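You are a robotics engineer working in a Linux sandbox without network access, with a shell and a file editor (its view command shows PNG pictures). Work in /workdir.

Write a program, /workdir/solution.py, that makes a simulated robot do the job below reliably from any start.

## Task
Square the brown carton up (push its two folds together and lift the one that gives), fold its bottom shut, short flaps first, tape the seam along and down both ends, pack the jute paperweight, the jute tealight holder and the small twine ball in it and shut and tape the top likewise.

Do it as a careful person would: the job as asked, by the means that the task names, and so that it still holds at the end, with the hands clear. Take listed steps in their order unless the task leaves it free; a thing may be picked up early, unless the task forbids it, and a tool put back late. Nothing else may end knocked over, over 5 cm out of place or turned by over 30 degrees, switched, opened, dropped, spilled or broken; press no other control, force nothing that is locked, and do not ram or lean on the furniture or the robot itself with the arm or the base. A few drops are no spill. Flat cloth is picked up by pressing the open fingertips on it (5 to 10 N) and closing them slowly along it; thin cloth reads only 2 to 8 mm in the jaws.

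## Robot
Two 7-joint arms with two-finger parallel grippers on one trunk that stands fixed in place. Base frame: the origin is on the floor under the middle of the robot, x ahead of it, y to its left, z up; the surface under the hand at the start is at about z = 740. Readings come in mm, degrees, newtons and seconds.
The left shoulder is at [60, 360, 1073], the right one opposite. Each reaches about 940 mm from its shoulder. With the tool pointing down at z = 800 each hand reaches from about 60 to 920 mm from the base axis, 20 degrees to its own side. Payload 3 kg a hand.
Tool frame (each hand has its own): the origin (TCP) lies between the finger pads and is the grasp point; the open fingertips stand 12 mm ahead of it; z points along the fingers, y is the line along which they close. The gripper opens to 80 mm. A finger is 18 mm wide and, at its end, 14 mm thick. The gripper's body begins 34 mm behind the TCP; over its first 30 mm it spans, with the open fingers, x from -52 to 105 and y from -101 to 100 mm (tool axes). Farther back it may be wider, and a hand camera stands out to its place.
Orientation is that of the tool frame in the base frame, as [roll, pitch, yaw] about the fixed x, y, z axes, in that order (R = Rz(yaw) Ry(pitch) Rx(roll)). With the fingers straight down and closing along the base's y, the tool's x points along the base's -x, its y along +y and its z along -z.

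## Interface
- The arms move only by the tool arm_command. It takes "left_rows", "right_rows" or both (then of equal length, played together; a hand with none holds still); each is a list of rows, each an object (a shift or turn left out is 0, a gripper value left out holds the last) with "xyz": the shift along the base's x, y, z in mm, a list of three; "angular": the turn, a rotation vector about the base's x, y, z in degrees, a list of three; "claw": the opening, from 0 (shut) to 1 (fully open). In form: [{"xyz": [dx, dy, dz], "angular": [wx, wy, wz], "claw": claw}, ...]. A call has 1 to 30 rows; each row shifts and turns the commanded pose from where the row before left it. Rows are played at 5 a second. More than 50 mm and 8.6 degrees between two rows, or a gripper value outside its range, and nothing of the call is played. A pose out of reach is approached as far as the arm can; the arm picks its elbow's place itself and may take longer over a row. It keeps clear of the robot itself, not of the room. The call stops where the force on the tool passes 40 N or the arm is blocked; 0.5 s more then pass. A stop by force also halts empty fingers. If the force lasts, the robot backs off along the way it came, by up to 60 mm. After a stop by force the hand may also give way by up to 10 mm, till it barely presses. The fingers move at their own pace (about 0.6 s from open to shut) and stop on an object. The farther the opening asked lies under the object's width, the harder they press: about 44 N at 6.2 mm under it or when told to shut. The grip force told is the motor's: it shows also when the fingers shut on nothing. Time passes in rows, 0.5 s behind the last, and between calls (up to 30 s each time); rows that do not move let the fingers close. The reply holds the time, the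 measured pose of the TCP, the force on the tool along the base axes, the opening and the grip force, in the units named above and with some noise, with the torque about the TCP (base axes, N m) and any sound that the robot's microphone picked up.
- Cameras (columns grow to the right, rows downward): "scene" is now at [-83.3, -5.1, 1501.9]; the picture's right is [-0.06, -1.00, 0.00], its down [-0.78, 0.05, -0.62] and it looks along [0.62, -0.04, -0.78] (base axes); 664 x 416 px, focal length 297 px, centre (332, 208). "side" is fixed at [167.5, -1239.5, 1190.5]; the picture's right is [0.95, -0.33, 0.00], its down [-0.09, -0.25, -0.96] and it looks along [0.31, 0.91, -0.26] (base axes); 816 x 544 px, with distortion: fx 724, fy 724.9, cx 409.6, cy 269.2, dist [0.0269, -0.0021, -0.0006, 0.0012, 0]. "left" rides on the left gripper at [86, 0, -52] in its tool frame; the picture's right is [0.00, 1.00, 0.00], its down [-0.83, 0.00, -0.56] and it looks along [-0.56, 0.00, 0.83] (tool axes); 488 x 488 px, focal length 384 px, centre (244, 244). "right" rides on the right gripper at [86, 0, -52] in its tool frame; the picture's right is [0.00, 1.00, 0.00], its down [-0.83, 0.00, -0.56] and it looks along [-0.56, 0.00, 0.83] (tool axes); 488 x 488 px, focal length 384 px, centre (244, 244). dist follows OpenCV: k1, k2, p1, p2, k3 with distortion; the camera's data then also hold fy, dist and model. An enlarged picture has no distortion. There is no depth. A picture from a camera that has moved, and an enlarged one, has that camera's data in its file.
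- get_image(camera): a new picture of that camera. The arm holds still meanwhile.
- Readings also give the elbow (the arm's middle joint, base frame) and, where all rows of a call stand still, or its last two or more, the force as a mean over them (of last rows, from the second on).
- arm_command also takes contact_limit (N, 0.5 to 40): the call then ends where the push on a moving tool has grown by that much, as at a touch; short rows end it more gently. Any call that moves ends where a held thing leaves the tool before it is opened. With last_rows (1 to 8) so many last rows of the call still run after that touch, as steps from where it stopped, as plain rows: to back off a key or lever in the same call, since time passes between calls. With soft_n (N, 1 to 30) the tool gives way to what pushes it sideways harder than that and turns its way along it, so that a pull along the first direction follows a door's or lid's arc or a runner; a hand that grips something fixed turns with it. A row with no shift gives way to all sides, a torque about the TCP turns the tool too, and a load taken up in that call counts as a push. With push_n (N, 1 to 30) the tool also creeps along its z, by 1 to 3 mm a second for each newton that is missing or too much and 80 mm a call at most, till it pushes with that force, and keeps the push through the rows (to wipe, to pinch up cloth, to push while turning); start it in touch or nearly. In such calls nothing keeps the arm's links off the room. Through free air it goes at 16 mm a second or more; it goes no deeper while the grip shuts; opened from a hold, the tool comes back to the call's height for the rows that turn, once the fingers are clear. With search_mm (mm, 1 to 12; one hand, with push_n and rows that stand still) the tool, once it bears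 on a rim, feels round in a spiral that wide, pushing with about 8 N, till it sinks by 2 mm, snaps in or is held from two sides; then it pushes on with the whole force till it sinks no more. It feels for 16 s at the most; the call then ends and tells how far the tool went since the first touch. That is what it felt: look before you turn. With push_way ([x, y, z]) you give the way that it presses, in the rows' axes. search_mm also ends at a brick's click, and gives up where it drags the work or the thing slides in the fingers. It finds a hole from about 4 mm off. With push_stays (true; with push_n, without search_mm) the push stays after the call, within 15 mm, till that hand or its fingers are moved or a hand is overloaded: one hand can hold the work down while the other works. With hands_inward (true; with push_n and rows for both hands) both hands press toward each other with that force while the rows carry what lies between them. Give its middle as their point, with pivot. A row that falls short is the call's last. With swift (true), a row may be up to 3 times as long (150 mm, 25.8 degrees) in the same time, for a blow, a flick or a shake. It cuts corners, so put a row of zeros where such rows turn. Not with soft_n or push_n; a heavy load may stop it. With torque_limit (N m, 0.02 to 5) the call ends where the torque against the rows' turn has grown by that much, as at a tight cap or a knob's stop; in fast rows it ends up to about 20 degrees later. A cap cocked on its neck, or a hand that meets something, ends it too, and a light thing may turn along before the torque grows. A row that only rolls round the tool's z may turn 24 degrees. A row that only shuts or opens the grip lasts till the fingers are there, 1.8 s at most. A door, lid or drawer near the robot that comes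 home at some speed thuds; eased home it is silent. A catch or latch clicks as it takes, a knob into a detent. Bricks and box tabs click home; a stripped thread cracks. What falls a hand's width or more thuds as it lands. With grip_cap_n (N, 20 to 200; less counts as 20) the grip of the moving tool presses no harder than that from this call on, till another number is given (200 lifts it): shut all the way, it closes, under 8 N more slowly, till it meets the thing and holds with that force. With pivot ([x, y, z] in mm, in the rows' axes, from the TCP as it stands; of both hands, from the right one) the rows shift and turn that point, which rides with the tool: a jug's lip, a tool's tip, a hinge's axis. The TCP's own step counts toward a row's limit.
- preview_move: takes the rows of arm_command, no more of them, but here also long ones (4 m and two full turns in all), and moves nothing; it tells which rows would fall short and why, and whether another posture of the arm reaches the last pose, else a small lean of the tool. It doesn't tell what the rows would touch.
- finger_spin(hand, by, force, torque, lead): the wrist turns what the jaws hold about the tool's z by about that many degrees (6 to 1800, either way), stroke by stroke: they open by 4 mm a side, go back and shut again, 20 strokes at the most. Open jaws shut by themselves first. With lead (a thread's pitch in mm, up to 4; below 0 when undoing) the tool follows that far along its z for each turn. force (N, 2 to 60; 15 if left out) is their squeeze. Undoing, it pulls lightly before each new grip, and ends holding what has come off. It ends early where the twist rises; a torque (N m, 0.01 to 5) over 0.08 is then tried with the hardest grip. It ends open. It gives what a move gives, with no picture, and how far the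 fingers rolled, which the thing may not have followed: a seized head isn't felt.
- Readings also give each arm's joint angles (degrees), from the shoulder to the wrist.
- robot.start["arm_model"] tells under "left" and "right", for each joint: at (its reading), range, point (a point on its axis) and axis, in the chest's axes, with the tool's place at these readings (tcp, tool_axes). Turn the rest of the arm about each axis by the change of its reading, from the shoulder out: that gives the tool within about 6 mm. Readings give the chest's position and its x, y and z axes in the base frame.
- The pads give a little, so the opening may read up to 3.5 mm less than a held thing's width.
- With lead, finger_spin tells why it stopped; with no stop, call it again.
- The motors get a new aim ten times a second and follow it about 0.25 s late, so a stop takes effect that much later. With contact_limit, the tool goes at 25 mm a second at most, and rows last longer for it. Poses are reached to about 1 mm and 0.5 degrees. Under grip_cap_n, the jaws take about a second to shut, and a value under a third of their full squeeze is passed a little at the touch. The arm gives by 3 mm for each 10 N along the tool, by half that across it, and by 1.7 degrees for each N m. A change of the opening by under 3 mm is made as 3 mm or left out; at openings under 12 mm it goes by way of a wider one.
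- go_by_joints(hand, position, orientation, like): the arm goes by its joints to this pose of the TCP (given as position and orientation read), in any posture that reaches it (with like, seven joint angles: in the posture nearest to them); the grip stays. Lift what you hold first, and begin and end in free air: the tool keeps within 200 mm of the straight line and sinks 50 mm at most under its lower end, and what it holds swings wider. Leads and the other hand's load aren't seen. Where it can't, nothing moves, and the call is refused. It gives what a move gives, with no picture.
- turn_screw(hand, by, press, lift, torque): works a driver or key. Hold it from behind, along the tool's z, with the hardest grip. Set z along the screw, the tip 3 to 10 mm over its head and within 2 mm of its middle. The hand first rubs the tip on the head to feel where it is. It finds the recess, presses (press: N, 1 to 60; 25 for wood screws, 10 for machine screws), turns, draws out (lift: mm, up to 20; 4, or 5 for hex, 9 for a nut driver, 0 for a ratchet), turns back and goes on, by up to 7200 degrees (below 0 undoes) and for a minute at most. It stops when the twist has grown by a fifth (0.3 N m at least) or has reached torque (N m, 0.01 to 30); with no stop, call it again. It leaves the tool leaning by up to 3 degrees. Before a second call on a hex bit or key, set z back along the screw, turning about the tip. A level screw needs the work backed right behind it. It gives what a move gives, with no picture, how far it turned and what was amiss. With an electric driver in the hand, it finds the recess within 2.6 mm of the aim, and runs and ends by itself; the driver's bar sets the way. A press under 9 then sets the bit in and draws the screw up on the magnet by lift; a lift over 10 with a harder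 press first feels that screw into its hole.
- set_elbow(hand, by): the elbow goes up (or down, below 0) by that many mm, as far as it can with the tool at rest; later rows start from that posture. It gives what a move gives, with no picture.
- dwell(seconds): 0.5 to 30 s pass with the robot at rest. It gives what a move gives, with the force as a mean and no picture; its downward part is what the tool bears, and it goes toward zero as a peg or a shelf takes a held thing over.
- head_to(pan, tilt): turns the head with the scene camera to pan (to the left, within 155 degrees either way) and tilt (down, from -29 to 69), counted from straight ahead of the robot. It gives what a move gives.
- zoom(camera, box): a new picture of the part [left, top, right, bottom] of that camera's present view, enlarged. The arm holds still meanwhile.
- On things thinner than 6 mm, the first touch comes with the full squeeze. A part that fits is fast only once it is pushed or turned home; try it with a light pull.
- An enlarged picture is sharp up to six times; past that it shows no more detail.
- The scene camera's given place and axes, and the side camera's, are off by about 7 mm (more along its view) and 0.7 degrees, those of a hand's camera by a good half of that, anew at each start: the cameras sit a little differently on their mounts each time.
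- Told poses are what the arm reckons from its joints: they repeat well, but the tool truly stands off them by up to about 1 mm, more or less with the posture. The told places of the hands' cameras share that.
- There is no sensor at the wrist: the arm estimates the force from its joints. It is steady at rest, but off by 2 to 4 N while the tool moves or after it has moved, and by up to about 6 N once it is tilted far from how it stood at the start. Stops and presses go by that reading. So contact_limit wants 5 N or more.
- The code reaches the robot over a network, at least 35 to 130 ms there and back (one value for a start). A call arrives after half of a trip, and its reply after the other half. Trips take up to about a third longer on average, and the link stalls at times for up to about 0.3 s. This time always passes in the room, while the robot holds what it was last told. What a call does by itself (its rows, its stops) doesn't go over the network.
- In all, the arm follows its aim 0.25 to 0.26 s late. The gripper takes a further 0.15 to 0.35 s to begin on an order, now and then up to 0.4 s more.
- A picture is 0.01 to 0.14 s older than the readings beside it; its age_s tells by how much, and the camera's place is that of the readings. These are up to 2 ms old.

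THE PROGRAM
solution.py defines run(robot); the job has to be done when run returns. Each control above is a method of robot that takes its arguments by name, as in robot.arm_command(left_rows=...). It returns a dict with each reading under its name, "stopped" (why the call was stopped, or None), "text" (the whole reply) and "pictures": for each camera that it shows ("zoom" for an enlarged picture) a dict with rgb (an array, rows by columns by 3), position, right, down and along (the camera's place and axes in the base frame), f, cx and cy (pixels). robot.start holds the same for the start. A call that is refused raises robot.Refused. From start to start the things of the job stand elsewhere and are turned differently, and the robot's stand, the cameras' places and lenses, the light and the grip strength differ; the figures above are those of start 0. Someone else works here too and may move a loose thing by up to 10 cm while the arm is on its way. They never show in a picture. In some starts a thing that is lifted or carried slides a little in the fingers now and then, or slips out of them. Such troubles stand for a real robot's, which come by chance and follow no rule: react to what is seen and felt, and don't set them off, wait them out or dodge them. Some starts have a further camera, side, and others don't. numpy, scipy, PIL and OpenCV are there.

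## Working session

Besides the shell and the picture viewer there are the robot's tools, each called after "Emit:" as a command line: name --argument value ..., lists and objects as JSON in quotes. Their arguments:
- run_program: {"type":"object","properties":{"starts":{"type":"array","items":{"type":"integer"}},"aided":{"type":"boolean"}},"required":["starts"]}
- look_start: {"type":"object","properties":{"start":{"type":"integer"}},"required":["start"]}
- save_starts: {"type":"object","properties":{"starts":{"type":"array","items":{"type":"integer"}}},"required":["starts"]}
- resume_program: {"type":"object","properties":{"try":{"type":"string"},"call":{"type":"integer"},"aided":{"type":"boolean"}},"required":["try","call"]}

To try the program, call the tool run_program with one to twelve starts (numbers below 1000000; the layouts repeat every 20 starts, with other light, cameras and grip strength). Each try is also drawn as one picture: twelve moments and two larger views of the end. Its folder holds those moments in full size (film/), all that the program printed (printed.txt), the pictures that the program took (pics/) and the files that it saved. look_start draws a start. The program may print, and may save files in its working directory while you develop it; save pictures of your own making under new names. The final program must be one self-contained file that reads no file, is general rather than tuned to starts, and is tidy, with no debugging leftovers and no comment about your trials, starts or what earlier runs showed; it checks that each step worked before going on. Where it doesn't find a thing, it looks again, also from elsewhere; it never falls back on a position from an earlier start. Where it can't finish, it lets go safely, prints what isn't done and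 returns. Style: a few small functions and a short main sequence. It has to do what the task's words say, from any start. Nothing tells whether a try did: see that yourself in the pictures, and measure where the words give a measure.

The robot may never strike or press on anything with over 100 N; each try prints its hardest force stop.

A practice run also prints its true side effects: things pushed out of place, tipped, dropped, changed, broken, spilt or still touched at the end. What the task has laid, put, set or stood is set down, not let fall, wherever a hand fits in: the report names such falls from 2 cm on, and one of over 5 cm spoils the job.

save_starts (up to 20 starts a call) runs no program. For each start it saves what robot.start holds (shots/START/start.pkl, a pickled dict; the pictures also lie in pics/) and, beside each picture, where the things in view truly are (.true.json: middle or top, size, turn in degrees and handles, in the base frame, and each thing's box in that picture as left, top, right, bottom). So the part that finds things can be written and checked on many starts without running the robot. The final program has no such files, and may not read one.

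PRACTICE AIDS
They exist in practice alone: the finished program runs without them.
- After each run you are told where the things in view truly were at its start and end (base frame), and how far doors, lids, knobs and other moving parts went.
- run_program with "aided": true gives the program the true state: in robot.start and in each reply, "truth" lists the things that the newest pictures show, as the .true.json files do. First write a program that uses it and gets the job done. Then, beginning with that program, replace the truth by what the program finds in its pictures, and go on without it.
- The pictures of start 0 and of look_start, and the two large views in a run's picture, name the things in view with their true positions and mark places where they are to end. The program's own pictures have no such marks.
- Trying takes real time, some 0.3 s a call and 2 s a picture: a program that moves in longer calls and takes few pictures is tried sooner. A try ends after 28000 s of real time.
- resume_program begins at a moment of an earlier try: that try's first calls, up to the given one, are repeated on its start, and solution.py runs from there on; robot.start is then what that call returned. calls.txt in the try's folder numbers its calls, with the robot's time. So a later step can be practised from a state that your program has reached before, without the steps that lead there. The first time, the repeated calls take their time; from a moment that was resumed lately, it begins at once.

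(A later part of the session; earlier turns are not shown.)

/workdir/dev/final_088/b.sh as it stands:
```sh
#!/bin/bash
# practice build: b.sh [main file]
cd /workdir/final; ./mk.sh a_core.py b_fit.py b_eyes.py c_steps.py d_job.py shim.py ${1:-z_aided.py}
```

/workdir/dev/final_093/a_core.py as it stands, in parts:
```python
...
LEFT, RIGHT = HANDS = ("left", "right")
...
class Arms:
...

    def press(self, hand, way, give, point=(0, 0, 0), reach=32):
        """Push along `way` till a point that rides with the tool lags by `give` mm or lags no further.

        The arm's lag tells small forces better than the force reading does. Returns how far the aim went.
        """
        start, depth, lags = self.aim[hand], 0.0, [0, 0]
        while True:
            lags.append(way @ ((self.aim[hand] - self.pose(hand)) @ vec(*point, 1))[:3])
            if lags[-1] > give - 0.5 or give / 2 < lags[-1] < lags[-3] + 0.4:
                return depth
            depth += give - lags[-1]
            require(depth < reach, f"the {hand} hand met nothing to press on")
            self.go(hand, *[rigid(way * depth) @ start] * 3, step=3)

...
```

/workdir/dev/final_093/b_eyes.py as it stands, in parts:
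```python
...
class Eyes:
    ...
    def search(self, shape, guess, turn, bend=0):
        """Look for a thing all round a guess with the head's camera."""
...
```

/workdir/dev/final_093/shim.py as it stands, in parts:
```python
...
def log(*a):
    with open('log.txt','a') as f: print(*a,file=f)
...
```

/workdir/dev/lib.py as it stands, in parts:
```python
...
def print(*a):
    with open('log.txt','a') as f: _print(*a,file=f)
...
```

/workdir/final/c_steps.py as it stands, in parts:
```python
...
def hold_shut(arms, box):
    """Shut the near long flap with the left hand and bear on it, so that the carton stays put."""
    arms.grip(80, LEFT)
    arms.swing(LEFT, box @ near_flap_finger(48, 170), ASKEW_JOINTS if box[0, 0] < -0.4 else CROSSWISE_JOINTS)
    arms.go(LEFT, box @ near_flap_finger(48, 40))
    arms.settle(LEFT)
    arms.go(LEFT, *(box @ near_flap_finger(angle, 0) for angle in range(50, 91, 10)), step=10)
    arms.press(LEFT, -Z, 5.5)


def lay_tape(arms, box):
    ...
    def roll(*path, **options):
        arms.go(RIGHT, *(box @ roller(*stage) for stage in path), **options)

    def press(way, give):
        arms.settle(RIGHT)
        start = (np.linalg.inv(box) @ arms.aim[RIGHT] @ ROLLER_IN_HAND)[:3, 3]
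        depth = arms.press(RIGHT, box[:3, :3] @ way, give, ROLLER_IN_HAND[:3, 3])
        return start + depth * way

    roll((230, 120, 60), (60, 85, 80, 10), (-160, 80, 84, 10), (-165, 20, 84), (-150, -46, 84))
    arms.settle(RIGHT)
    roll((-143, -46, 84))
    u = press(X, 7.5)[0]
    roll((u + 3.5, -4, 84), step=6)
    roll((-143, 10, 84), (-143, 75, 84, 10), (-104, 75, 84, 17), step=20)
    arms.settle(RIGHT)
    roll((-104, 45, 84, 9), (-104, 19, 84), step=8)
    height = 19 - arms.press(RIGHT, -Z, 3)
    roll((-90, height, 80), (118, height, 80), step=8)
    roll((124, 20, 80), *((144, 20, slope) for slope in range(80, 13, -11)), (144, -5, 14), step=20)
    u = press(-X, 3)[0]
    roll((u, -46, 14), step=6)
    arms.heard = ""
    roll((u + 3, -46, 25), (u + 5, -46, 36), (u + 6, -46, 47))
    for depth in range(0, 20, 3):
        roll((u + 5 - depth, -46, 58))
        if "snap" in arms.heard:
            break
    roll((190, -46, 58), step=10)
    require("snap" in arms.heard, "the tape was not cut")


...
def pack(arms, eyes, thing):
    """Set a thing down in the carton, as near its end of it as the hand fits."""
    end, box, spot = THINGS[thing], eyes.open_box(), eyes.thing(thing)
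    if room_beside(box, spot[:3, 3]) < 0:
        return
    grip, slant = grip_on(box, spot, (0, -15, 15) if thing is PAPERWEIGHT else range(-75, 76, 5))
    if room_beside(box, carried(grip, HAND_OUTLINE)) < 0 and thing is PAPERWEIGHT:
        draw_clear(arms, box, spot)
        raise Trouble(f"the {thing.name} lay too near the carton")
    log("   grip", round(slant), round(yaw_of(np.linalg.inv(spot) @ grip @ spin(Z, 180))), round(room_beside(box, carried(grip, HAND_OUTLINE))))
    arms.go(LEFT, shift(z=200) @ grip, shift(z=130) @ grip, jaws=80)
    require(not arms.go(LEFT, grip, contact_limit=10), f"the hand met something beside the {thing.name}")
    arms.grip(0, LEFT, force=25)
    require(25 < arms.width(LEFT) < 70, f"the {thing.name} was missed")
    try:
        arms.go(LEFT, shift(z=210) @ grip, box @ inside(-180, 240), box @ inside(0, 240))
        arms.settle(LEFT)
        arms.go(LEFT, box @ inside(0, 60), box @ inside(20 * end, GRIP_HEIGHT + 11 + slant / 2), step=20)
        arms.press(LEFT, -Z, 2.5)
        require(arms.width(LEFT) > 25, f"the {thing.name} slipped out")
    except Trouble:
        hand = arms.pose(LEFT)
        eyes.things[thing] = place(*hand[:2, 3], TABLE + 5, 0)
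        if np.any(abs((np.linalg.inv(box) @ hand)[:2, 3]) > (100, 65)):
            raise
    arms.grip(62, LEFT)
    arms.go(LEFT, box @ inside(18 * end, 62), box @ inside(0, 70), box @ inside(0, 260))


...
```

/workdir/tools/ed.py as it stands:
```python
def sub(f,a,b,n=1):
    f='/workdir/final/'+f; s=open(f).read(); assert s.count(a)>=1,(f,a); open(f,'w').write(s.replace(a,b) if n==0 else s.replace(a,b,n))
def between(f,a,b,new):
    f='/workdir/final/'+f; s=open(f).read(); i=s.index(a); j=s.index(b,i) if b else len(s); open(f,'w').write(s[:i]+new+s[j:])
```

```bash
cd /workdir; for r in 094_start132 094_start131; do echo "== $r"; grep -n "grasp_gun\|lay_tape\|roll:\|press:\|pressed\|fit tape gun\|hold_shut" runs/$r/log.txt | awk -F: '$1>200' | sed -n '2,36p' | cut -d: -f2- | sed 's/ | .*C\[/ C[/' | cut -c1-130; done
```

```text
== 094_start132
   fit tape gun 0.64 [ 410. -546.  770.   -0.    0.] err 
   fit tape gun 0.43 [ 486. -545.  770.    1.    0.] err 
   fit tape gun 0.27 [ 418. -544.  770. -179.    0.] err 
   fit tape gun 0.82 [ 409. -547.  766.    0.    0.] err [ 0.5 -1.3 -5.   0.3  0. ]
228 grasp_gun:815 arm R[409 -547 819] F[2 1 2] w44.0 C[300 -165 876] y-90 t90
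229 grasp_gun:816 arm R[409 -547 778] F[2 2 1] w44.0 C[300 -165 876] y-90 t90
230 grasp_gun:817 arm R[409 -548 774] F[1 1 1] w44.0 C[300 -165 876] y-90 t90
231 grasp_gun:818 arm R[409 -548 774] F[1 1 1] w22.1 C[300 -165 876] y-90 t90
232 grasp_gun:819 dwe L[350 600 1080] F[1 0 -1] w79.8 R[409 -548 774] F[1 1 1] w22.1 C[300 -165 876] y-90 t90
233 hold_shut:881 arm L[350 600 1080] F[1 0 -1] w79.8 C[300 -165 876] y-90 t90
234 hold_shut:882 go_ L[296 -124 1102] F[3 0 1] w79.8 C[300 -165 876] y-90 t90
235 hold_shut:882 arm L[297 -123 1102] F[3 0 0] w79.8 C[300 -165 876] y-90 t90
236 hold_shut:883 arm L[297 -123 972] F[2 0 0] w79.8 C[300 -165 876] y-90 t90
237 hold_shut:884 dwe L[297 -123 972] F[2 -1 0] w79.8 R[409 -548 774] F[1 2 0] w22.1 C[300 -165 876] y-90 t90
238 hold_shut:885 arm L[306 -124 909] F[2 -1 6] w80.0 C[300 -165 876] y-90 t90
239 hold_shut:886 arm L[306 -124 906] F[2 2 8] w80.0 C[300 -165 876] y-90 t90
240 hold_shut:886 arm L[306 -124 906] F[3 0 13] w80.0 C[300 -165 876] y-90 t90
241 hold_shut:886 arm L[306 -124 906] F[3 0 13] w80.0 C[300 -165 876] y-90 t90
   pressed 6.7 g 0.1 T [-32 -12   0]
243 roll:892 arm R[392 -2 1066] F[0 -5 -6] w22.1 C[300 -165 876] y-90 t90
244 lay_tape:901 dwe L[306 -124 906] F[2 0 14] w80.0 R[392 -2 1067] F[1 -4 -6] w22.1 C[300 -165 876] y-90 t90
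245 roll:892 arm R[392 -8 1065] F[0 -3 -8] w22.1 C[300 -165 876] y-90 t90
246 press:895 dwe L[306 -124 906] F[2 0 14] w80.0 R[392 -8 1065] F[0 -3 -8] w22.1 C[300 -165 876] y-90 t90
247 press:897 arm R[392 -15 1066] F[-1 -3 -8] w22.1 C[300 -165 876] y-90 t90
248 press:897 arm R[392 -21 1065] F[1 -1 -9] w22.1 C[300 -165 876] y-90 t90
249 press:897 arm R[391 -24 1066] F[-2 0 -8] w22.2 C[300 -165 876] y-90 t90
250 press:897 arm R[392 -27 1066] F[-1 0 -8] w22.6 C[300 -165 876] y-90 t90
251 press:897 arm R[392 -29 1066] F[-1 0 -8] w22.6 C[300 -166 876] y-90 t90
252 press:897 arm R[391 -30 1066] F[-1 2 -8] w22.7 C[300 -166 876] y-90 t90
   pressed 24.1 g 19.7 T [ 65  17 -28]
253 roll:892 arm R[391 -34 1107] F[0 -1 -8] w23.4 C[300 -166 876] y-90 t90
254 roll:892 arm R[407 -48 1187] F[0 -2 -9] w22.1 C[300 -166 876] y-90 t90
255 lay_tape:906 dwe L[306 -124 906] F[2 0 14] w80.0 R[408 -48 1187] F[0 -2 -9] w22.1 C[300 -166 876] y-90 t90
256 roll:892 arm R[391 -47 1131] F[1 -4 -5] w22.1 C[300 -166 876] y-90 t90
257 lay_tape:908 arm R[391 -47 1128] F[0 -4 -4] w22.1 C[300 -166 876] y-90 t90
== 094_start131
   fit tape gun 0.61 [ 455. -493.  770.  -23.    0.] err 
   fit tape gun 0.46 [ 527. -521.  770.  -23.    0.] err 
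   fit tape gun 0.26 [ 462. -497.  770. -201.    0.] err 
   fit tape gun 0.83 [ 454. -491.  766.  -23.    0.] err [ 1.9  0.1 -4.9 -0.1  0. ]
226 grasp_gun:815 arm R[454 -491 819] F[-1 0 2] w44.0 C[297 -171 876] y-89 t90
227 grasp_gun:816 arm R[454 -491 777] F[0 0 1] w44.0 C[297 -171 876] y-89 t90
228 grasp_gun:817 arm R[454 -491 774] F[-1 0 1] w44.0 C[297 -171 876] y-89 t90
229 grasp_gun:818 arm R[454 -491 774] F[0 0 1] w22.0 C[297 -171 876] y-89 t90
230 grasp_gun:819 dwe L[350 600 1080] F[-2 0 0] w79.8 R[454 -491 774] F[0 0 1] w22.0 C[297 -171 876] y-89 t90
231 hold_shut:881 arm L[350 600 1080] F[-3 0 0] w79.8 C[297 -171 876] y-89 t90
232 hold_shut:882 go_ L[294 -130 1102] F[-2 1 0] w79.8 C[297 -171 876] y-89 t90
233 hold_shut:882 arm L[292 -131 1102] F[-3 1 1] w79.8 C[297 -171 876] y-89 t90
234 hold_shut:883 arm L[292 -130 972] F[-2 1 1] w79.8 C[297 -171 876] y-89 t90
235 hold_shut:884 dwe L[292 -130 972] F[-2 2 1] w79.8 R[454 -491 773] F[1 0 2] w22.0 C[297 -171 876] y-89 t90
236 hold_shut:885 arm L[303 -131 909] F[-3 2 6] w80.0 C[298 -171 876] y-89 t90
237 hold_shut:886 arm L[303 -131 906] F[-2 0 9] w80.0 C[298 -171 876] y-89 t90
238 hold_shut:886 arm L[303 -131 906] F[-3 4 15] w80.0 C[297 -171 876] y-89 t90
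239 hold_shut:886 arm L[303 -131 906] F[-3 3 15] w80.0 C[298 -171 876] y-89 t90
   pressed 6.5 g 0.4 T [-23 -47  17]
241 roll:892 arm R[384 3 1100] F[-2 2 -4] w22.0 C[297 -171 876] y-89 t90
242 roll:892 arm R[384 -4 1066] F[2 1 -4] w22.0 C[297 -171 876] y-89 t90
243 lay_tape:901 dwe L[303 -131 906] F[-3 2 15] w80.0 R[384 -4 1066] F[2 1 -4] w22.0 C[297 -171 876] y-89 t90
244 roll:892 arm R[384 -13 1065] F[1 2 -5] w22.0 C[297 -171 876] y-89 t90
245 press:895 dwe L[303 -131 906] F[-3 3 15] w80.0 R[384 -13 1066] F[1 2 -5] w22.0 C[297 -171 876] y-89 t90
246 press:897 arm R[385 -20 1065] F[0 3 -4] w22.0 C[297 -171 876] y-89 t90
247 press:897 arm R[385 -26 1066] F[-1 8 -5] w22.1 C[297 -171 876] y-89 t90
248 press:897 arm R[384 -27 1066] F[-1 7 -5] w22.1 C[297 -171 876] y-89 t90 HEARD rip
249 press:897 arm R[385 -29 1066] F[-1 8 -5] w22.2 C[297 -171 876] y-89 t90
250 press:897 arm R[385 -29 1066] F[-1 8 -4] w22.3 C[297 -171 876] y-89 t90
   pressed 18.2 g 22.0 T [64 22 38]
251 roll:892 arm R[386 -33 1108] F[1 6 -3] w22.7 C[297 -171 876] y-89 t90 HEARD rip
252 roll:892 arm R[403 -51 1186] F[-2 2 -5] w22.0 C[297 -171 876] y-89 t90
253 lay_tape:906 dwe L[303 -131 906] F[-3 3 15] w80.0 R[403 -51 1186] F[-2 1 -5] w22.0 C[297 -171 876] y-89 t90
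254 roll:892 arm R[386 -52 1131] F[0 1 -2] w22.0 C[298 -171 876] y-89 t90
255 lay_tape:908 arm R[385 -52 1128] F[-1 2 -2] w22.0 C[298 -171 876] y-89 t90
```

```bash
cd /workdir; ls runs/094_start132/pics | sed -n '25,50p' | tr '\n' ' '; cat tools/res.sh; cat tools/sheet.py | head -20
```

```text
044_right.json 044_right.png 047_right.json 047_right.png 055_right.json 055_right.png 059_right.json 059_right.png 063_right.json 063_right.png 066_right.json 066_right.png 095_right.json 095_right.png 142_left.json 142_left.png 145_left.json 145_left.png 160_left.json 160_left.png 190_right.json 190_right.png 193_right.json 193_right.png 206_left.json 206_left.png #!/bin/bash
# res.sh RUN CALL [body file]: builds a main that resumes with eyes_CALL.pkl; body defaults to rest(arms,eyes,$STEP,$END)
cd /workdir; python3 - "$@" <<'P'
import sys,os
run,call,body=sys.argv[1:4]
b=open(f'runs/{run}/eyes_{call}.pkl','rb').read()
body=open(body).read() if os.path.exists(body) else '    '+body+'\n'
open('final/z_res.py','w').write(f'\n\ndef run(robot):\n    arms,eyes=resumed(robot,{b!r})\n'+body)
P
final/b.sh z_res.py
import sys, cv2, numpy as np
def sheet(paths, out, cols=2, scale=1.0, labels=None):
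    ims=[]
    for i,p in enumerate(paths):
        im=cv2.imread(p) if isinstance(p,str) else p.copy()
        im=cv2.resize(im,None,fx=scale,fy=scale,interpolation=cv2.INTER_AREA if scale<1 else cv2.INTER_CUBIC)
        lab = labels[i] if labels else (p[-32:] if isinstance(p,str) else str(i))
        cv2.putText(im,lab,(4,14),0,0.45,(0,0,0),3); cv2.putText(im,lab,(4,14),0,0.45,(0,255,255),1)
        ims.append(im)
    h=max(i.shape[0] for i in ims); w=max(i.shape[1] for i in ims)
    rows=(len(ims)+cols-1)//cols
    S=np.zeros((rows*h,cols*w,3),np.uint8)
    for k,im in enumerate(ims):
        r,c=divmod(k,cols); S[r*h:r*h+im.shape[0],c*w:c*w+im.shape[1]]=im
    cv2.imwrite(out,S)
if __name__=='__main__':
    sheet(sys.argv[4:],sys.argv[1],int(sys.argv[2]),float(sys.argv[3]))
```

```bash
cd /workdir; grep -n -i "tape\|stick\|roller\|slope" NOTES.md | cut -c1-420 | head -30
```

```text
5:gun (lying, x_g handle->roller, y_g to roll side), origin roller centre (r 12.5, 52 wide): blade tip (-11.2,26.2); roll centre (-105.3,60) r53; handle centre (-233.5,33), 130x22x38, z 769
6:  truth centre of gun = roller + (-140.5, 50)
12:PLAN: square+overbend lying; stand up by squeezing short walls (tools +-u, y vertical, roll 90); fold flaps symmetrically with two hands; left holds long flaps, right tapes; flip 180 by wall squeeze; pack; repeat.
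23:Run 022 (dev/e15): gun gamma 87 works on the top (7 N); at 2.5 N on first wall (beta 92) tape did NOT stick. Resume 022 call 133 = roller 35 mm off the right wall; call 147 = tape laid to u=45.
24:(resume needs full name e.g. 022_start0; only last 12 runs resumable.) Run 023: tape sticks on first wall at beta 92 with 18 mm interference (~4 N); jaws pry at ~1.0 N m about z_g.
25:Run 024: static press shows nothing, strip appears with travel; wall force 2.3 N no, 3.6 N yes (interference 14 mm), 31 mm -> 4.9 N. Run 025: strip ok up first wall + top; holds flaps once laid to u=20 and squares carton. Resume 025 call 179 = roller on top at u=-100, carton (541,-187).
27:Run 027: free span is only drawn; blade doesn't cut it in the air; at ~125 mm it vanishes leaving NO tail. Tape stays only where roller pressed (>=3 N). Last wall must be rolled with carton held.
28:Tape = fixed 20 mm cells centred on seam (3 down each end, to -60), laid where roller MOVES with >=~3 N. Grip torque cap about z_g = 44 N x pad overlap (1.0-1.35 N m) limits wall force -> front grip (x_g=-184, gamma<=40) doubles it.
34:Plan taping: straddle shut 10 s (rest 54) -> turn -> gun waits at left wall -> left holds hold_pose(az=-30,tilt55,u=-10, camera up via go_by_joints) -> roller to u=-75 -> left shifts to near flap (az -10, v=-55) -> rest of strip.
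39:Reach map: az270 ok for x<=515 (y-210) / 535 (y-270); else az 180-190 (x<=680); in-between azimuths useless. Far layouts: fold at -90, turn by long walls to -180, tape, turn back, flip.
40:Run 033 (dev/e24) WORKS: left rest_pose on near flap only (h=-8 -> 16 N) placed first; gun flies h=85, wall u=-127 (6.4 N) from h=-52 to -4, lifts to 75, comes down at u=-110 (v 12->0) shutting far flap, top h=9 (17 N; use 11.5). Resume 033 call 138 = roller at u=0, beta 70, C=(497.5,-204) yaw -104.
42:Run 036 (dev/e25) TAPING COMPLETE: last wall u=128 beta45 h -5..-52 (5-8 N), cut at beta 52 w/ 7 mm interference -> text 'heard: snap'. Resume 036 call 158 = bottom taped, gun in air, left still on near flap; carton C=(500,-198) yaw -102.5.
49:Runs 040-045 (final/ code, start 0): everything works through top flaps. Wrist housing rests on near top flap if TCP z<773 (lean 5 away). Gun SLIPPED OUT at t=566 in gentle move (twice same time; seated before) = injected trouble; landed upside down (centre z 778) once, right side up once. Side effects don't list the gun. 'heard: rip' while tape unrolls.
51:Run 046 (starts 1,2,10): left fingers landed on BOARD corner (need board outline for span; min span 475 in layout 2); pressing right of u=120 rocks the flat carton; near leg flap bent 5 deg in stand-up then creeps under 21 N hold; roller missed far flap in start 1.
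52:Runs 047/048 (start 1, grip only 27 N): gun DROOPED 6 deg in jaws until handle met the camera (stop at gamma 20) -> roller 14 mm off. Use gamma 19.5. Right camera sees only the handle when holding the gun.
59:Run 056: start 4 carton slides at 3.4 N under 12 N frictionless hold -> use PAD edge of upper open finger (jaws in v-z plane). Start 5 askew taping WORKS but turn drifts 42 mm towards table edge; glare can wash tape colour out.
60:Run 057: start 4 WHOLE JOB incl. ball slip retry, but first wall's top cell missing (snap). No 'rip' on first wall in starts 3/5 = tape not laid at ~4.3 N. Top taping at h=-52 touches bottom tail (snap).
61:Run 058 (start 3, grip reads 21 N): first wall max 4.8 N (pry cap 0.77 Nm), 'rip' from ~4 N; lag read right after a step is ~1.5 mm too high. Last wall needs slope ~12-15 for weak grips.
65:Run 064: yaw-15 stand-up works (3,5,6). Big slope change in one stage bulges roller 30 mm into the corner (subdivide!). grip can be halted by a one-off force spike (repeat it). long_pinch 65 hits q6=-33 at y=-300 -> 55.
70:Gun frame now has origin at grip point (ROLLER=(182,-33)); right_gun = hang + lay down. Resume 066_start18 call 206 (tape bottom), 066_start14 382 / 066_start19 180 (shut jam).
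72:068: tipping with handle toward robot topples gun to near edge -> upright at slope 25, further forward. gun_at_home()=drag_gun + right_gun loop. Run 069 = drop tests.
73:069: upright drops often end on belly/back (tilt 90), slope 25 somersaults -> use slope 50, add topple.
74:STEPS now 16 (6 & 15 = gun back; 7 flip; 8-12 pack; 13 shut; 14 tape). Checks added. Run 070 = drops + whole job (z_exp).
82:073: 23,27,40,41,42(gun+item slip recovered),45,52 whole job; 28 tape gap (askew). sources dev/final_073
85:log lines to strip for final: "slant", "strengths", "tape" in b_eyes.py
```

```bash
cd /workdir; cat > /tmp/t.py <<'EOF'
import glob,re
rows=[]
for d in sorted(glob.glob('/workdir/runs/0[789]*')):
    if int(d.split('/')[-1][:3])<78: continue
    try: L=open(d+'/log.txt').read().split('\n')
    except: continue
    i=0
    while i<len(L):
        if re.match(r'\d+ press:\d+ dwe',L[i]) and 'lay_tape' in L[i-2]:
            j=i+1; seq=[]
            f0=int(re.findall(r'F\[(-?\d+) (-?\d+)',L[i])[1][1])
            while 'press:' in L[j] and j<len(L)-2:
                m=re.search(r'F\[(-?\d+) (-?\d+) (-?\d+)\] w([\d.]+)',L[j]); seq.append('%d%s'%(int(m[2])-f0,'*' if 'rip' in L[j] else '')); j+=1
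            m2=re.search(r'pressed ([\d.]+) g ([\d.]+) T \[(.*)\]',L[j])
            if m2:
                w=re.search(r' w([\d.]+)',L[j+1])
                rows.append((float(m2[2]),d.split('/')[-1],m2[1],m2[3].split()[0],m[4],w and w[1],' '.join(seq),'R' if 'rip' in L[j+1] else '-'))
        i+=1
for r in sorted(rows):
    if r[0]<23.5 or '*' not in r[6]: print(*r)
print(len(rows))
EOF
python3 /tmp/t.py
```

```text
19.7 094_start132 24.1 65 22.7 23.4 0 2 3 3 3 5 -
19.8 094_start124 20.6 77 22.4 23.0 1 4 5* 5 5 5 R
19.8 094_start132 19.7 83 22.4 22.7 2 5 5 6 -
20.0 094_start124 21.3 83 22.4 22.7 0 4 5* 5 5 R
20.0 094_start132 20.9 79 22.6 22.9 0 3 4 5 -
20.2 094_start132 23.6 75 22.7 23.2 -1 3 3 3 3 2 -
20.7 094_start128 17.3 1 22.6 22.9 1 2* 1 3 R
20.9 094_start128 16.8 22 22.4 22.9 0 1 1* 1 R
21.0 094_start128 25.8 6 22.6 22.9 -1 1 1 1* 1 R
21.6 083_start81 18.2 91 22.3 22.7 -1 4 4* 4 R
21.7 094_start131 21.4 80 22.6 23.0 -1 3 3* 3 2 3 R
22.0 083_start81 18.8 77 22.6 22.8 -3 0 0* 1 R
22.0 094_start131 18.2 64 22.3 22.7 1 6 5* 6 6 R
22.7 094_start126 20.2 88 22.8 23.0 1 4* 4 4 R
23.3 094_start126 19.3 92 22.5 22.8 -1 4* 3 4 3 R
106
```

```bash
cd /workdir; grep "^25[23] " runs/094_start132/joints.txt; grep "== step 5" runs/094_start132/log.txt; cat > /tmp/e.py <<'EOF'
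exec(open('/workdir/tools/ed.py').read())
sub('c_steps.py','''    u = press(X, 7.5)[0]
    roll((u + 3.5, -4, 84), step=6)
''','''    arms.heard = ""
    u = press(X, 7.5)[0]
    for twist in range(0, 13, 3):       # a weak grip presses harder once the handle is twisted in it
        roll((u + 3.2 * twist, -46, 84 + twist), step=3, turn=1)
        if "rip" in arms.heard:
            break
    roll((u + 3.5 + 3.6 * twist, -4, 84 + 1.12 * twist), step=6)
''')
EOF
python3 /tmp/e.py; tools/res.sh 094_start132 $(grep "== step 5" runs/094_start132/log.txt | awk '{print $6}') 'rest(arms,eyes,5,7)'; ls runs/094_start132/*.pkl
```

```text
252 [59.9, 11.3, 8.4, 136.3, -97.2, 36.8, -134.4] [26.9, 22.8, 2.1, 98.5, 35.3, 120.8, 24.5]
253 [59.9, 11.3, 8.4, 136.3, -97.2, 36.9, -134.4] [26.2, 19.9, 2.1, 96.8, 36.4, 124.7, 27.5]
== step 5 at call 215
runs/094_start132/eyes_1.pkl
runs/094_start132/eyes_116.pkl
runs/094_start132/eyes_158.pkl
runs/094_start132/eyes_173.pkl
runs/094_start132/eyes_215.pkl
runs/094_start132/eyes_52.pkl
```

Emit:
resume_program --try "094_start132" --call 215 --aided true

```text
start 132: the program ran to its end; ended at 550 s after 94 calls; force stops 0; side effects: none; picture: runs/095_start132/film.png
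truly, at the start (base frame, mm): jute paperweight middle [551.0, 145.0, 765.0], turned -92.0 degrees; brown carton inside top [375.0, -140.0, 828.0], turned -90.0 degrees; jute tealight holder middle [451.0, 148.0, 769.0], turned -92.0 degrees; small twine ball middle [651.0, 142.0, 770.0], turned -92.0 degrees; carton leaflet middle [715.0, -195.0, 873.0], turned -90.0 degrees; project board middle [551.0, 145.0, 744.0], turned -92.0 degrees; brown carton back top flap middle [514.0, -310.0, 752.0], turned to 0.0 degrees (shut 90.0, open 0.0); brown carton right top flap middle [510.0, -345.0, 745.0], turned to -0.0 degrees (shut 90.0, open 0.0); brown carton back wall middle [420.0, -310.0, 752.0], turned to 178.0 degrees (shut 90.0, open 0.0); brown carton right wall middle [420.0, -345.0, 745.0], turned to 2.0 degrees (shut 90.0, open 0.0); brown carton front top flap middle [514.0, -140.0, 742.0], turned to 0.0 degrees (shut 90.0, open 0.0); brown carton left top flap middle [510.0, -105.0, 749.0], turned to 0.0 degrees (shut 90.0, open 0.0); red tape gun middle [450.0, -529.0, 769.0], turned 0.0 degrees; brown carton back bottom flap middle [326.0, -310.0, 752.0], turned to 0.0 degrees (shut 90.0, open 0.0); brown carton right bottom flap middle [330.0, -345.0, 745.0], turned to -0.0 degrees (shut 90.0, open 0.0); brown carton left wall middle [420.0, -105.0, 749.0], turned to 2.0 degrees (shut 90.0, open 0.0)
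truly, at the end (base frame, mm): brown carton middle [299.0, -165.0, 876.0], turned -90.0 degrees; jute paperweight middle [551.0, 145.0, 765.0], turned -92.0 degrees; brown carton inside top [385.0, -166.0, 921.0], turned -90.0 degrees; jute tealight holder middle [451.0, 148.0, 769.0], turned -92.0 degrees; small twine ball middle [651.0, 142.0, 770.0], turned -92.0 degrees; red tape gun middle [451.0, -529.0, 769.0], turned 0.0 degrees; brown carton right wall middle [385.0, -288.0, 876.0], turned to 89.8 degrees (shut 90.0, open 0.0); brown carton right bottom flap middle [385.0, -244.0, 923.0], turned to 90.0 degrees (shut 90.0, open 0.0); brown carton right top flap middle [385.0, -288.0, 787.0], turned to -0.0 degrees (shut 90.0, open 0.0); brown carton back bottom flap middle [429.0, -166.0, 927.0], turned to 90.1 degrees (shut 90.0, open 0.0); brown carton front bottom flap middle [342.0, -165.0, 927.0], turned to 90.3 degrees (shut 90.0, open 0.0); brown carton back wall middle [472.0, -166.0, 876.0], turned to 90.2 degrees (shut 90.0, open 0.0); lining kit tray middle [560.0, 708.0, 758.0], turned -90.0 degrees; brown carton back top flap middle [472.0, -166.0, 783.0], turned to 0.7 degrees (shut 90.0, open 0.0); brown carton left bottom flap middle [386.0, -87.0, 923.0], turned to 90.0 degrees (shut 90.0, open 0.0); brown carton front top flap middle [300.0, -165.0, 783.0], turned to 2.0 degrees (shut 90.0, open 0.0)
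truly, parts that move: brown carton back top flap turns from 90 (shut) to 0 (open) degrees: 0 at the start, 0 to 1.5 on the way, 0.7 at the end; brown carton right top flap turns from 90 (shut) to 0 (open) degrees: -0 at the start, -0 to -0 on the way, -0 at the end; brown carton back wall turns from 90 (shut) to 0 (open) degrees: 178 at the start, 50.2 to 178 on the way, 90.2 at the end; brown carton right wall turns from 90 (shut) to 0 (open) degrees: 2 at the start, 2 to 129.8 on the way, 89.8 at the end; brown carton front top flap turns from 90 (shut) to 0 (open) degrees: 0 at the start, 0 to 2 on the way, 2 at the end; brown carton left top flap turns from 90 (shut) to 0 (open) degrees: 0 at the start, 0 to 0 on the way, 0 at the end; brown carton back bottom flap turns from 90 (shut) to 0 (open) degrees: 0 at the start, -0.2 to 90.2 on the way, 90.1 at the end; brown carton right bottom flap turns from 90 (shut) to 0 (open) degrees: -0 at the start, -0 to 126.7 on the way, 90 at the end
```

```bash
cd /workdir; grep "lay_tape\|roll:\|press:\|pressed\|  tape\|TROUBLE" runs/095_start132/log.txt | sed -n '2,22p;$p' | sed 's/ | .*C\[/ C[/' | cut -c1-130; sed -n '36,42p' runs/095_start132/joints.txt | cut -d']' -f2
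```

```text
29 roll:892 arm R[391 -1 1066] F[1 -4 -8] w22.1 C[300 -165 876] y-90 t90
30 lay_tape:901 dwe L[307 -124 906] F[3 0 14] w80.0 R[392 -1 1066] F[1 -5 -7] w22.1 C[300 -165 876] y-90 t90
31 roll:892 arm R[392 -8 1065] F[0 -4 -9] w22.1 C[300 -165 876] y-90 t90
32 press:895 dwe L[307 -124 906] F[3 0 14] w80.0 R[391 -8 1065] F[0 -4 -8] w22.1 C[300 -165 876] y-90 t90
33 press:897 arm R[391 -16 1065] F[1 -4 -9] w22.1 C[300 -165 876] y-90 t90
34 press:897 arm R[392 -22 1066] F[-1 0 -7] w22.1 C[300 -165 876] y-90 t90
35 press:897 arm R[391 -24 1066] F[0 2 -8] w22.2 C[300 -165 876] y-90 t90
36 press:897 arm R[391 -25 1065] F[0 1 -6] w22.4 C[300 -165 876] y-90 t90
37 press:897 arm R[391 -27 1066] F[1 0 -6] w22.6 C[300 -165 876] y-90 t90
38 press:897 arm R[391 -28 1066] F[1 0 -6] w22.7 C[300 -165 876] y-90 t90
   pressed 21.9 g 20.5 T [ 75  17 -31]
39 roll:892 arm R[391 -29 1066] F[0 -2 -8] w22.7 C[300 -165 876] y-90 t90
40 roll:892 arm R[391 -29 1066] F[0 -1 -7] w23.8 C[300 -165 876] y-90 t90 HEARD rip
41 roll:892 arm R[392 -33 1107] F[0 0 -9] w24.2 C[300 -165 876] y-90 t90 HEARD rip
42 roll:892 arm R[408 -47 1187] F[1 -4 -7] w22.1 C[300 -165 876] y-90 t90
43 lay_tape:911 dwe L[307 -124 906] F[3 0 14] w80.0 R[408 -47 1187] F[0 -5 -7] w22.1 C[300 -165 876] y-90 t90
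44 roll:892 arm R[391 -47 1130] F[2 -4 -5] w22.1 C[300 -165 876] y-90 t90
45 lay_tape:913 arm R[391 -47 1128] F[1 -3 -3] w22.1 C[300 -165 876] y-90 t90 HEARD rip
46 lay_tape:913 arm R[391 -47 1128] F[1 -3 6] w22.1 C[300 -165 876] y-90 t90
   pressed 5.9 g 19.8 T [ -8   0 -28]
47 roll:892 arm R[391 -273 1128] F[0 -1 6] w22.1 C[299 -165 876] y-90 t90 HEARD rip, rip, rip, rip, rip, rip
   tape [77 76 78 78 75 75 75 69 66 71 72 70 69 68 67 49 46 42]
 [27.2, 23.3, 2.2, 97.8, 35.6, 120.8, 25.2
 [27.1, 23.2, 2.2, 98.1, 35.5, 120.8, 25.0
 [27.1, 22.9, 2.1, 98.3, 35.4, 120.7, 24.8
 [27.1, 22.8, 2.2, 98.2, 35.0, 120.7, 24.6
 [27.5, 23.2, 2.0, 97.7, 34.4, 121.2, 27.2
 [26.8, 20.6, 2.1, 95.5, 35.6, 125.3, 29.9
 [26.0, 19.5, -0.4, 86.0, 39.1, 135.5, 33.6
```

```bash
cd /workdir; awk '/== step 5/{f=1} f&&/hold_shut|lay_tape|roll:|press:|pressed|TROUBLE|fit folded|fit tape gun 0.[78]/{print} /TROUBLE/&&f{exit}' runs/094_start128/log.txt | cut -c1-135 | sed 's/ w22\.\([0-9]\) |/ .\1/' | tail -48
```

```text
   fit folded carton 0.75 [ 549. -175.  927. -157.   50.] err [-0.6  0.2  0.4  0.1 -0.1]
   fit tape gun 0.82 [ 685. -623.  770.   20.    0.] err 
   fit tape gun 0.76 [ 686. -622.  766.   20.    0.] err [ 1.2  1.  -5.   0.9  0. ]
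280 hold_shut:881 arm L[350 600 1080] F[-1 -1 0] w79.5 | C[516 -95 876] y-157 t90
281 hold_shut:882 go_ L[551 -74 1102] F[0 2 1] w79.5 | bbf=50 Fbf=50 lbf=87 rbf=87 C[516 -95 876] y-157 t90
282 hold_shut:882 arm L[551 -74 1101] F[1 0 1] w79.5 | bbf=50 Fbf=50 lbf=87 rbf=87 C[516 -95 876] y-157 t90
283 hold_shut:883 arm L[551 -75 971] F[0 0 2] w79.5 | bbf=50 Fbf=50 lbf=87 rbf=87 C[516 -95 876] y-157 t90
284 hold_shut:884 dwe L[551 -75 972] F[0 0 2] w79.5 R[686 -621 773] F[0 0 -1] .1 bbf=50 Fbf=50 lbf=87 rbf=87 C[516 -95 876] y-157 
285 hold_shut:885 arm L[555 -84 911] F[-1 1 8] w80.0 | bbf=50 Fbf=85 C[516 -95 876] y-157 t90
286 hold_shut:886 arm L[555 -84 909] F[1 0 8] w80.0 | bbf=50 Fbf=86 C[515 -95 876] y-157 t90
287 hold_shut:886 arm L[555 -84 908] F[-1 0 8] w80.0 | bbf=50 C[515 -95 876] y-157 t90
   pressed 3.1 g 0.2 T [ 6 13 -9]
289 roll:892 arm R[712 -112 1162] F[-2 1 -3] .1 bbf=50 C[515 -95 876] y-157 t90
290 roll:892 arm R[699 -112 1065] F[-1 2 -5] .1 bbf=50 C[515 -95 876] y-157 t90
291 lay_tape:901 dwe L[555 -84 907] F[0 0 7] w80.0 R[699 -112 1065] F[-1 1 -5] .1 bbf=50 C[515 -95 876] y-157 t90
292 roll:892 arm R[695 -116 1065] F[-2 2 -4] .1 bbf=50 C[515 -95 876] y-157 t90
293 press:895 dwe L[555 -84 907] F[0 0 7] w80.0 R[695 -116 1066] F[-2 2 -4] .1 bbf=50 C[515 -95 876] y-157 t90
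294 press:897 arm R[688 -119 1065] F[-1 1 -5] .1 bbf=50 C[515 -95 876] y-157 t90
295 press:897 arm R[681 -122 1066] F[2 3 -4] .1 bbf=50 rw=88 C[515 -94 876] y-158 t90
296 press:897 arm R[678 -124 1065] F[2 3 -4] .1 bbf=50 rw=88 C[515 -94 876] y-159 t90
297 press:897 arm R[675 -125 1066] F[2 3 -4] .4 bbf=50 rw=88 C[515 -94 876] y-159 t90 HEARD rip
298 press:897 arm R[672 -126 1066] F[3 3 -4] .6 bbf=50 rw=88 C[515 -94 876] y-160 t90
   pressed 25.8 g 21.0 T [  6 -52  23]
299 roll:892 arm R[668 -127 1107] F[2 2 -6] .9 bbf=50 rw=88 C[515 -94 876] y-160 t90 HEARD rip
300 roll:892 arm R[666 -146 1185] F[-2 2 -5] .1 bbf=50 rw=88 C[515 -94 876] y-160 t90
301 lay_tape:906 dwe L[554 -84 907] F[-3 0 7] w80.0 R[666 -146 1186] F[-2 2 -5] .1 bbf=50 rw=88 C[515 -94 876] y-160 t90
302 roll:892 arm R[658 -131 1131] F[-1 1 -1] .1 bbf=87 rw=88 C[515 -94 876] y-160 t90
303 lay_tape:908 arm R[658 -131 1129] F[-1 2 0] .1 rw=88 C[515 -94 876] y-160 t90
304 lay_tape:908 arm R[658 -131 1127] F[-1 1 2] .1 rw=88 C[515 -94 876] y-160 t90 HEARD rip
305 lay_tape:908 arm R[658 -131 1127] F[-1 1 6] .1 rw=88 C[515 -94 876] y-160 t90
   pressed 6.7 g 20.9 T [-18   7  10]
306 roll:892 arm R[441 -221 1126] F[0 2 4] .1 rw=88 C[514 -94 876] y-160 t90 HEARD rip, rip, rip, rip, rip
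307 roll:892 arm R[261 -298 998] F[0 2 -4] .1 rw=88 C[515 -94 876] y-160 t90
308 press:895 dwe L[556 -84 907] F[1 -1 6] w80.0 R[260 -298 997] F[-2 1 -5] .1 rw=88 C[515 -94 876] y-160 t90
309 press:897 arm R[264 -298 997] F[-4 0 -6] .1 rw=88 C[516 -94 876] y-159 t90
310 press:897 arm R[266 -297 997] F[-4 0 -4] .1 rw=88 C[516 -94 876] y-157 t90 HEARD rip
311 press:897 arm R[269 -295 998] F[-4 -1 -5] .1 rw=88 C[517 -95 876] y-156 t90
312 press:897 arm R[271 -294 998] F[-6 -1 -4] .1 rw=88 C[517 -95 876] y-155 t90
313 press:897 arm R[273 -293 997] F[-5 -2 -6] .1 rw=88 C[518 -95 876] y-154 t90
314 press:897 arm R[276 -293 998] F[-6 -1 -6] .2 rw=88 C[520 -95 876] y-153 t90
315 press:897 arm R[278 -292 998] F[-7 -1 -5] .2 rw=88 C[521 -95 876] y-153 t90
316 press:897 arm R[280 -291 998] F[-6 -1 -6] .2 rw=88 C[522 -94 876] y-152 t90
317 press:897 arm R[281 -290 998] F[-6 -1 -6] .4 rw=88 C[523 -94 876] y-152 t90
318 press:897 arm R[284 -289 998] F[-5 -1 -5] .4 rw=88 C[524 -94 876] y-151 t90
319 press:897 arm R[286 -288 998] F[-5 0 -5] .6 rw=88 C[526 -93 876] y-151 t90
320 press:897 arm R[288 -287 998] F[-5 -1 -5] .6 rw=88 C[527 -93 876] y-150 t90
321 press:897 arm R[290 -287 998] F[-6 -2 -4] .6 rw=88 C[529 -92 876] y-150 t90
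TROUBLE the right hand met nothing to press on
```

```bash
cd /workdir; cat > /tmp/e.py <<'EOF'
exec(open('/workdir/tools/ed.py').read())
sub('a_core.py','''    def press(self, hand, way, give, point=(0, 0, 0), reach=32):
        """Push along `way` till a point that rides with the tool lags by `give` mm or lags no further.
''','''    def press(self, hand, way, give, point=(0, 0, 0), reach=32, firm=False):
        """Push along `way` till a point on the tool lags by `give` mm or, unless `firm`, lags no further.
''')
sub('a_core.py','if lags[-1] > give - 0.5 or give / 2 < lags[-1] < lags[-3] + 0.4:','if lags[-1] > give - 0.5 or give / 2 < lags[-1] < lags[-3] + 0.4 and not firm:')
sub('c_steps.py','arms.press(LEFT, -Z, 5.5)','arms.press(LEFT, -Z, 5.5, firm=True)')
sub('c_steps.py','arms.press(LEFT, -Z, 2.5)','arms.press(LEFT, -Z, 2.5, firm=True)')
EOF
python3 /tmp/e.py; final/b.sh
```

```text
(no output)
```

Emit:
run_program --starts '[135,136,137,138,139,140,141,142,145,148,150,152]' --aided true

```text
start 135: the program ran to its end; ended at 1057 s after 550 calls; force stops 0; side effects: none; picture: runs/096_start135/film.png
truly, at the start (base frame, mm): jute paperweight middle [489.0, 153.0, 765.0], turned 97.0 degrees; brown carton inside top [375.0, -140.0, 828.0], turned -90.0 degrees; jute tealight holder middle [588.0, 166.0, 769.0], turned 97.0 degrees; small twine ball middle [390.0, 140.0, 770.0], turned 97.0 degrees; brown carton back wall middle [420.0, -310.0, 752.0], turned to 178.0 degrees (shut 90.0, open 0.0); brown carton back top flap middle [514.0, -310.0, 752.0], turned to 0.0 degrees (shut 90.0, open 0.0); brown carton right wall middle [420.0, -345.0, 745.0], turned to 2.0 degrees (shut 90.0, open 0.0); brown carton right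 top flap middle [510.0, -345.0, 745.0], turned to -0.0 degrees (shut 90.0, open 0.0); brown carton back bottom flap middle [326.0, -310.0, 752.0], turned to 0.0 degrees (shut 90.0, open 0.0); brown carton right bottom flap middle [330.0, -345.0, 745.0], turned to -0.0 degrees (shut 90.0, open 0.0); brown carton front top flap middle [514.0, -140.0, 742.0], turned to 0.0 degrees (shut 90.0, open 0.0); brown carton left wall middle [420.0, -105.0, 749.0], turned to 2.0 degrees (shut 90.0, open 0.0); brown carton left top flap middle [510.0, -105.0, 749.0], turned to 0.0 degrees (shut 90.0, open 0.0); carton leaflet middle [715.0, -195.0, 873.0], turned -90.0 degrees; brown carton front bottom flap middle [326.0, -140.0, 742.0], turned to 0.0 degrees (shut 90.0, open 0.0); brown carton left bottom flap middle [330.0, -105.0, 749.0], turned to 0.0 degrees (shut 90.0, open 0.0)
truly, at the end (base frame, mm): brown carton middle [473.0, -198.0, 792.0], turned -90.0 degrees; jute paperweight middle [408.0, -105.0, 764.0], turned -180.0 degrees; brown carton inside top [386.0, -198.0, 748.0], turned -90.0 degrees; jute tealight holder middle [410.0, -271.0, 767.0], turned 125.0 degrees; small twine ball middle [407.0, -189.0, 764.0], turned 122.0 degrees; red tape gun middle [450.0, -530.0, 769.0], turned 0.0 degrees; brown carton right top flap middle [386.0, -277.0, 839.0], turned to 90.0 degrees (shut 90.0, open 0.0); brown carton right wall middle [386.0, -320.0, 792.0], turned to 89.7 degrees (shut 90.0, open 0.0); brown carton front top flap middle [430.0, -198.0, 843.0], turned to 90.2 degrees (shut 90.0, open 0.0); brown carton back top flap middle [342.0, -198.0, 843.0], turned to 90.3 degrees (shut 90.0, open 0.0); brown carton right bottom flap middle [386.0, -277.0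, 745.0], turned to 89.7 degrees (shut 90.0, open 0.0); lining kit tray middle [560.0, 708.0, 758.0], turned -90.0 degrees; brown carton back wall middle [299.0, -198.0, 792.0], turned to 90.3 degrees (shut 90.0, open 0.0); brown carton front bottom flap middle [430.0, -198.0, 742.0], turned to 90.0 degrees (shut 90.0, open 0.0); brown carton back bottom flap middle [342.0, -198.0, 742.0], turned to 90.0 degrees (shut 90.0, open 0.0); brown carton left top flap middle [386.0, -119.0, 839.0], turned to 90.0 degrees (shut 90.0, open 0.0)
truly, parts that move: brown carton back wall turns from 90 (shut) to 0 (open) degrees: 178 at the start, 50.4 to 178 on the way, 90.3 at the end; brown carton back top flap turns from 90 (shut) to 0 (open) degrees: 0 at the start, -1.3 to 90.3 on the way, 90.3 at the end; brown carton right wall turns from 90 (shut) to 0 (open) degrees: 2 at the start, 2 to 129.6 on the way, 89.7 at the end; brown carton right top flap turns from 90 (shut) to 0 (open) degrees: -0 at the start, -1.8 to 124.6 on the way, 90 at the end; brown carton back bottom flap turns from 90 (shut) to 0 (open) degrees: 0 at the start, 0 to 90.3 on the way, 90 at the end; brown carton right bottom flap turns from 90 (shut) to 0 (open) degrees: -0 at the start, -0.2 to 123.9 on the way, 89.7 at the end; brown carton front top flap turns from 90 (shut) to 0 (open) degrees: 0 at the start, -0.1 to 90.3 on the way, 90.2 at the end; brown carton left wall turns from 90 (shut) to 0 (open) degrees: 2 at the start, 2 to 129.6 on the way, 89.7 at the end

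start 136: the program ran to its end; ended at 1150 s after 594 calls; force stops 0; side effects: none; picture: runs/096_start136/film.png
truly, at the start (base frame, mm): brown carton middle [407.0, -153.0, 742.0], turned -78.0 degrees; jute paperweight middle [619.0, 150.0, 765.0], turned 123.0 degrees; brown carton inside top [364.0, -162.0, 828.0], turned -78.0 degrees; jute tealight holder middle [703.0, 204.0, 769.0], turned 123.0 degrees; small twine ball middle [535.0, 96.0, 770.0], turned 123.0 degrees; brown carton back wall middle [442.0, -320.0, 752.0], turned to 178.0 degrees (shut 90.0, open 0.0); brown carton back top flap middle [534.0, -301.0, 752.0], turned to 0.0 degrees (shut 90.0, open 0.0); brown carton right wall middle [449.0, -354.0, 745.0], turned to 2.0 degrees (shut 90.0, open 0.0); brown carton right top flap middle [537.0, -336.0, 745.0], turned to -0.0 degrees (shut 90.0, open 0.0); brown carton back bottom flap middle [350.0, -339.0, 752.0], turned to 0.0 degrees (shut 90.0, open 0.0); brown carton right bottom flap middle [361.0, -372.0, 745.0], turned to -0.0 degrees (shut 90.0, open 0.0); brown carton front top flap middle [499.0, -134.0, 742.0], turned to 0.0 degrees (shut 90.0, open 0.0); brown carton left wall middle [400.0, -119.0, 749.0], turned to 2.0 degrees (shut 90.0, open 0.0); brown carton left top flap middle [488.0, -101.0, 749.0], turned to 0.0 degrees (shut 90.0, open 0.0); brown carton front bottom flap middle [315.0, -172.0, 742.0], turned to 0.0 degrees (shut 90.0, open 0.0); project board middle [619.0, 150.0, 744.0], turned 123.0 degrees
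truly, at the end (base frame, mm): brown carton middle [473.0, -183.0, 792.0], turned -89.0 degrees; jute paperweight middle [407.0, -94.0, 764.0], turned -177.0 degrees; brown carton inside top [387.0, -185.0, 748.0], turned -89.0 degrees; jute tealight holder middle [412.0, -257.0, 767.0], turned 143.0 degrees; small twine ball middle [407.0, -178.0, 764.0], turned 145.0 degrees; red tape gun middle [455.0, -587.0, 769.0], turned -7.0 degrees; brown carton right wall middle [389.0, -309.0, 792.0], turned to 88.2 degrees (shut 90.0, open 0.0); brown carton right top flap middle [387.0, -266.0, 839.0], turned to 90.0 degrees (shut 90.0, open 0.0); lining kit tray middle [610.0, 658.0, 758.0], turned -90.0 degrees; brown carton right bottom flap middle [387.0, -266.0, 745.0], turned to 89.7 degrees (shut 90.0, open 0.0); brown carton back top flap middle [343.0, -191.0, 843.0], turned to 90.3 degrees (shut 90.0, open 0.0); brown carton front top flap middle [430.0, -184.0, 843.0], turned to 90.2 degrees (shut 90.0, open 0.0)
truly, parts that move: brown carton back wall turns from 90 (shut) to 0 (open) degrees: 178 at the start, 50.4 to 178 on the way, 91.8 at the end; brown carton back top flap turns from 90 (shut) to 0 (open) degrees: 0 at the start, -2.2 to 90.3 on the way, 90.3 at the end; brown carton right wall turns from 90 (shut) to 0 (open) degrees: 2 at the start, 2 to 129.6 on the way, 88.2 at the end; brown carton right top flap turns from 90 (shut) to 0 (open) degrees: -0 at the start, -1.5 to 123.9 on the way, 90 at the end; brown carton back bottom flap turns from 90 (shut) to 0 (open) degrees: 0 at the start, 0 to 90.2 on the way, 90 at the end; brown carton right bottom flap turns from 90 (shut) to 0 (open) degrees: -0 at the start, -0.1 to 126.3 on the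 way, 89.7 at the end; brown carton front top flap turns from 90 (shut) to 0 (open) degrees: 0 at the start, -0.1 to 90.2 on the way, 90.2 at the end; brown carton left wall turns from 90 (shut) to 0 (open) degrees: 2 at the start, 2 to 129.6 on the way, 88.2 at the end

start 137: the program ran to its end; ended at 1631 s after 840 calls; force stops 0; side effects: none; picture: runs/096_start137/film.png
truly, at the start (base frame, mm): jute paperweight middle [631.0, 126.0, 765.0], turned -72.0 degrees; brown carton inside top [439.0, -205.0, 828.0], turned -85.0 degrees; jute tealight holder middle [536.0, 95.0, 769.0], turned -72.0 degrees; small twine ball middle [726.0, 157.0, 770.0], turned -72.0 degrees; project board middle [631.0, 126.0, 744.0], turned -72.0 degrees; brown carton back wall middle [497.0, -370.0, 752.0], turned to 178.0 degrees (shut 90.0, open 0.0); brown carton back bottom flap middle [404.0, -378.0, 752.0], turned to 0.0 degrees (shut 90.0, open 0.0); brown carton right wall middle [500.0, -406.0, 745.0], turned to 2.0 degrees (shut 90.0, open 0.0); brown carton right bottom flap middle [410.0, -413.0, 745.0], turned to -0.0 degrees (shut 90.0, open 0.0); brown carton front bottom flap middle [390.0, -208.0, 742.0], turned to 0.0 degrees (shut 90.0, open 0.0); brown carton left wall middle [481.0, -166.0, 749.0], turned to 2.0 degrees (shut 90.0, open 0.0); brown carton left bottom flap middle [391.0, -173.0, 749.0], turned to 0.0 degrees (shut 90.0, open 0.0); brown carton back top flap middle [591.0, -363.0, 752.0], turned to 0.0 degrees (shut 90.0, open 0.0); brown carton right top flap middle [590.0, -398.0, 745.0], turned to -0.0 degrees (shut 90.0, open 0.0); brown carton front top flap middle [577.0, -193.0, 742.0], turned to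 0.0 degrees (shut 90.0, open 0.0); brown carton left top flap middle [571.0, -159.0, 749.0], turned to 0.0 degrees (shut 90.0, open 0.0)
truly, at the end (base frame, mm): brown carton middle [538.0, -222.0, 792.0], turned -91.0 degrees; jute paperweight middle [475.0, -130.0, 764.0], turned 1.0 degrees; brown carton inside top [452.0, -221.0, 748.0], turned -91.0 degrees; jute tealight holder middle [474.0, -299.0, 767.0], turned -45.0 degrees; small twine ball middle [471.0, -216.0, 764.0], turned -50.0 degrees; red tape gun middle [564.0, -577.0, 769.0], turned -2.0 degrees; brown carton right wall middle [450.0, -346.0, 792.0], turned to 88.3 degrees (shut 90.0, open 0.0); brown carton right top flap middle [450.0, -303.0, 839.0], turned to 90.0 degrees (shut 90.0, open 0.0); brown carton front top flap middle [495.0, -222.0, 843.0], turned to 90.2 degrees (shut 90.0, open 0.0); brown carton right bottom flap middle [450.0, -303.0, 745.0], turned to 89.7 degrees (shut 90.0, open 0.0); brown carton back top flap middle [408.0, -226.0, 843.0], turned to 90.3 degrees (shut 90.0, open 0.0); brown carton back wall middle [365.0, -225.0, 792.0], turned to 91.7 degrees (shut 90.0, open 0.0)
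truly, parts that move: brown carton back wall turns from 90 (shut) to 0 (open) degrees: 178 at the start, 49.5 to 178 on the way, 91.7 at the end; brown carton back bottom flap turns from 90 (shut) to 0 (open) degrees: 0 at the start, -1.1 to 90.3 on the way, 90 at the end; brown carton right wall turns from 90 (shut) to 0 (open) degrees: 2 at the start, 2 to 130.5 on the way, 88.3 at the end; brown carton right bottom flap turns from 90 (shut) to 0 (open) degrees: -0 at the start, -0 to 125.1 on the way, 89.7 at the end; brown carton front bottom flap turns from 90 (shut) to 0 (open) degrees: 0 at the start, 0 to 90.3 on the way, 90 at the end; brown carton left wall turns from 90 (shut) to 0 (open) degrees: 2 at the start, 2 to 130.5 on the way, 88.3 at the end; brown carton left bottom flap turns from 90 (shut) to 0 (open) degrees: 0 at the start, -2.7 to 123.6 on the way, 89.7 at the end; brown carton back top flap turns from 90 (shut) to 0 (open) degrees: 0 at the start, -3.5 to 90.3 on the way, 90.3 at the end
Trouble: the jute tealight holder was missed.
Trouble: the arm was stopped (stopped in row 5 (right hand): the held thing left the tool; the commanded pose is now the measured one).
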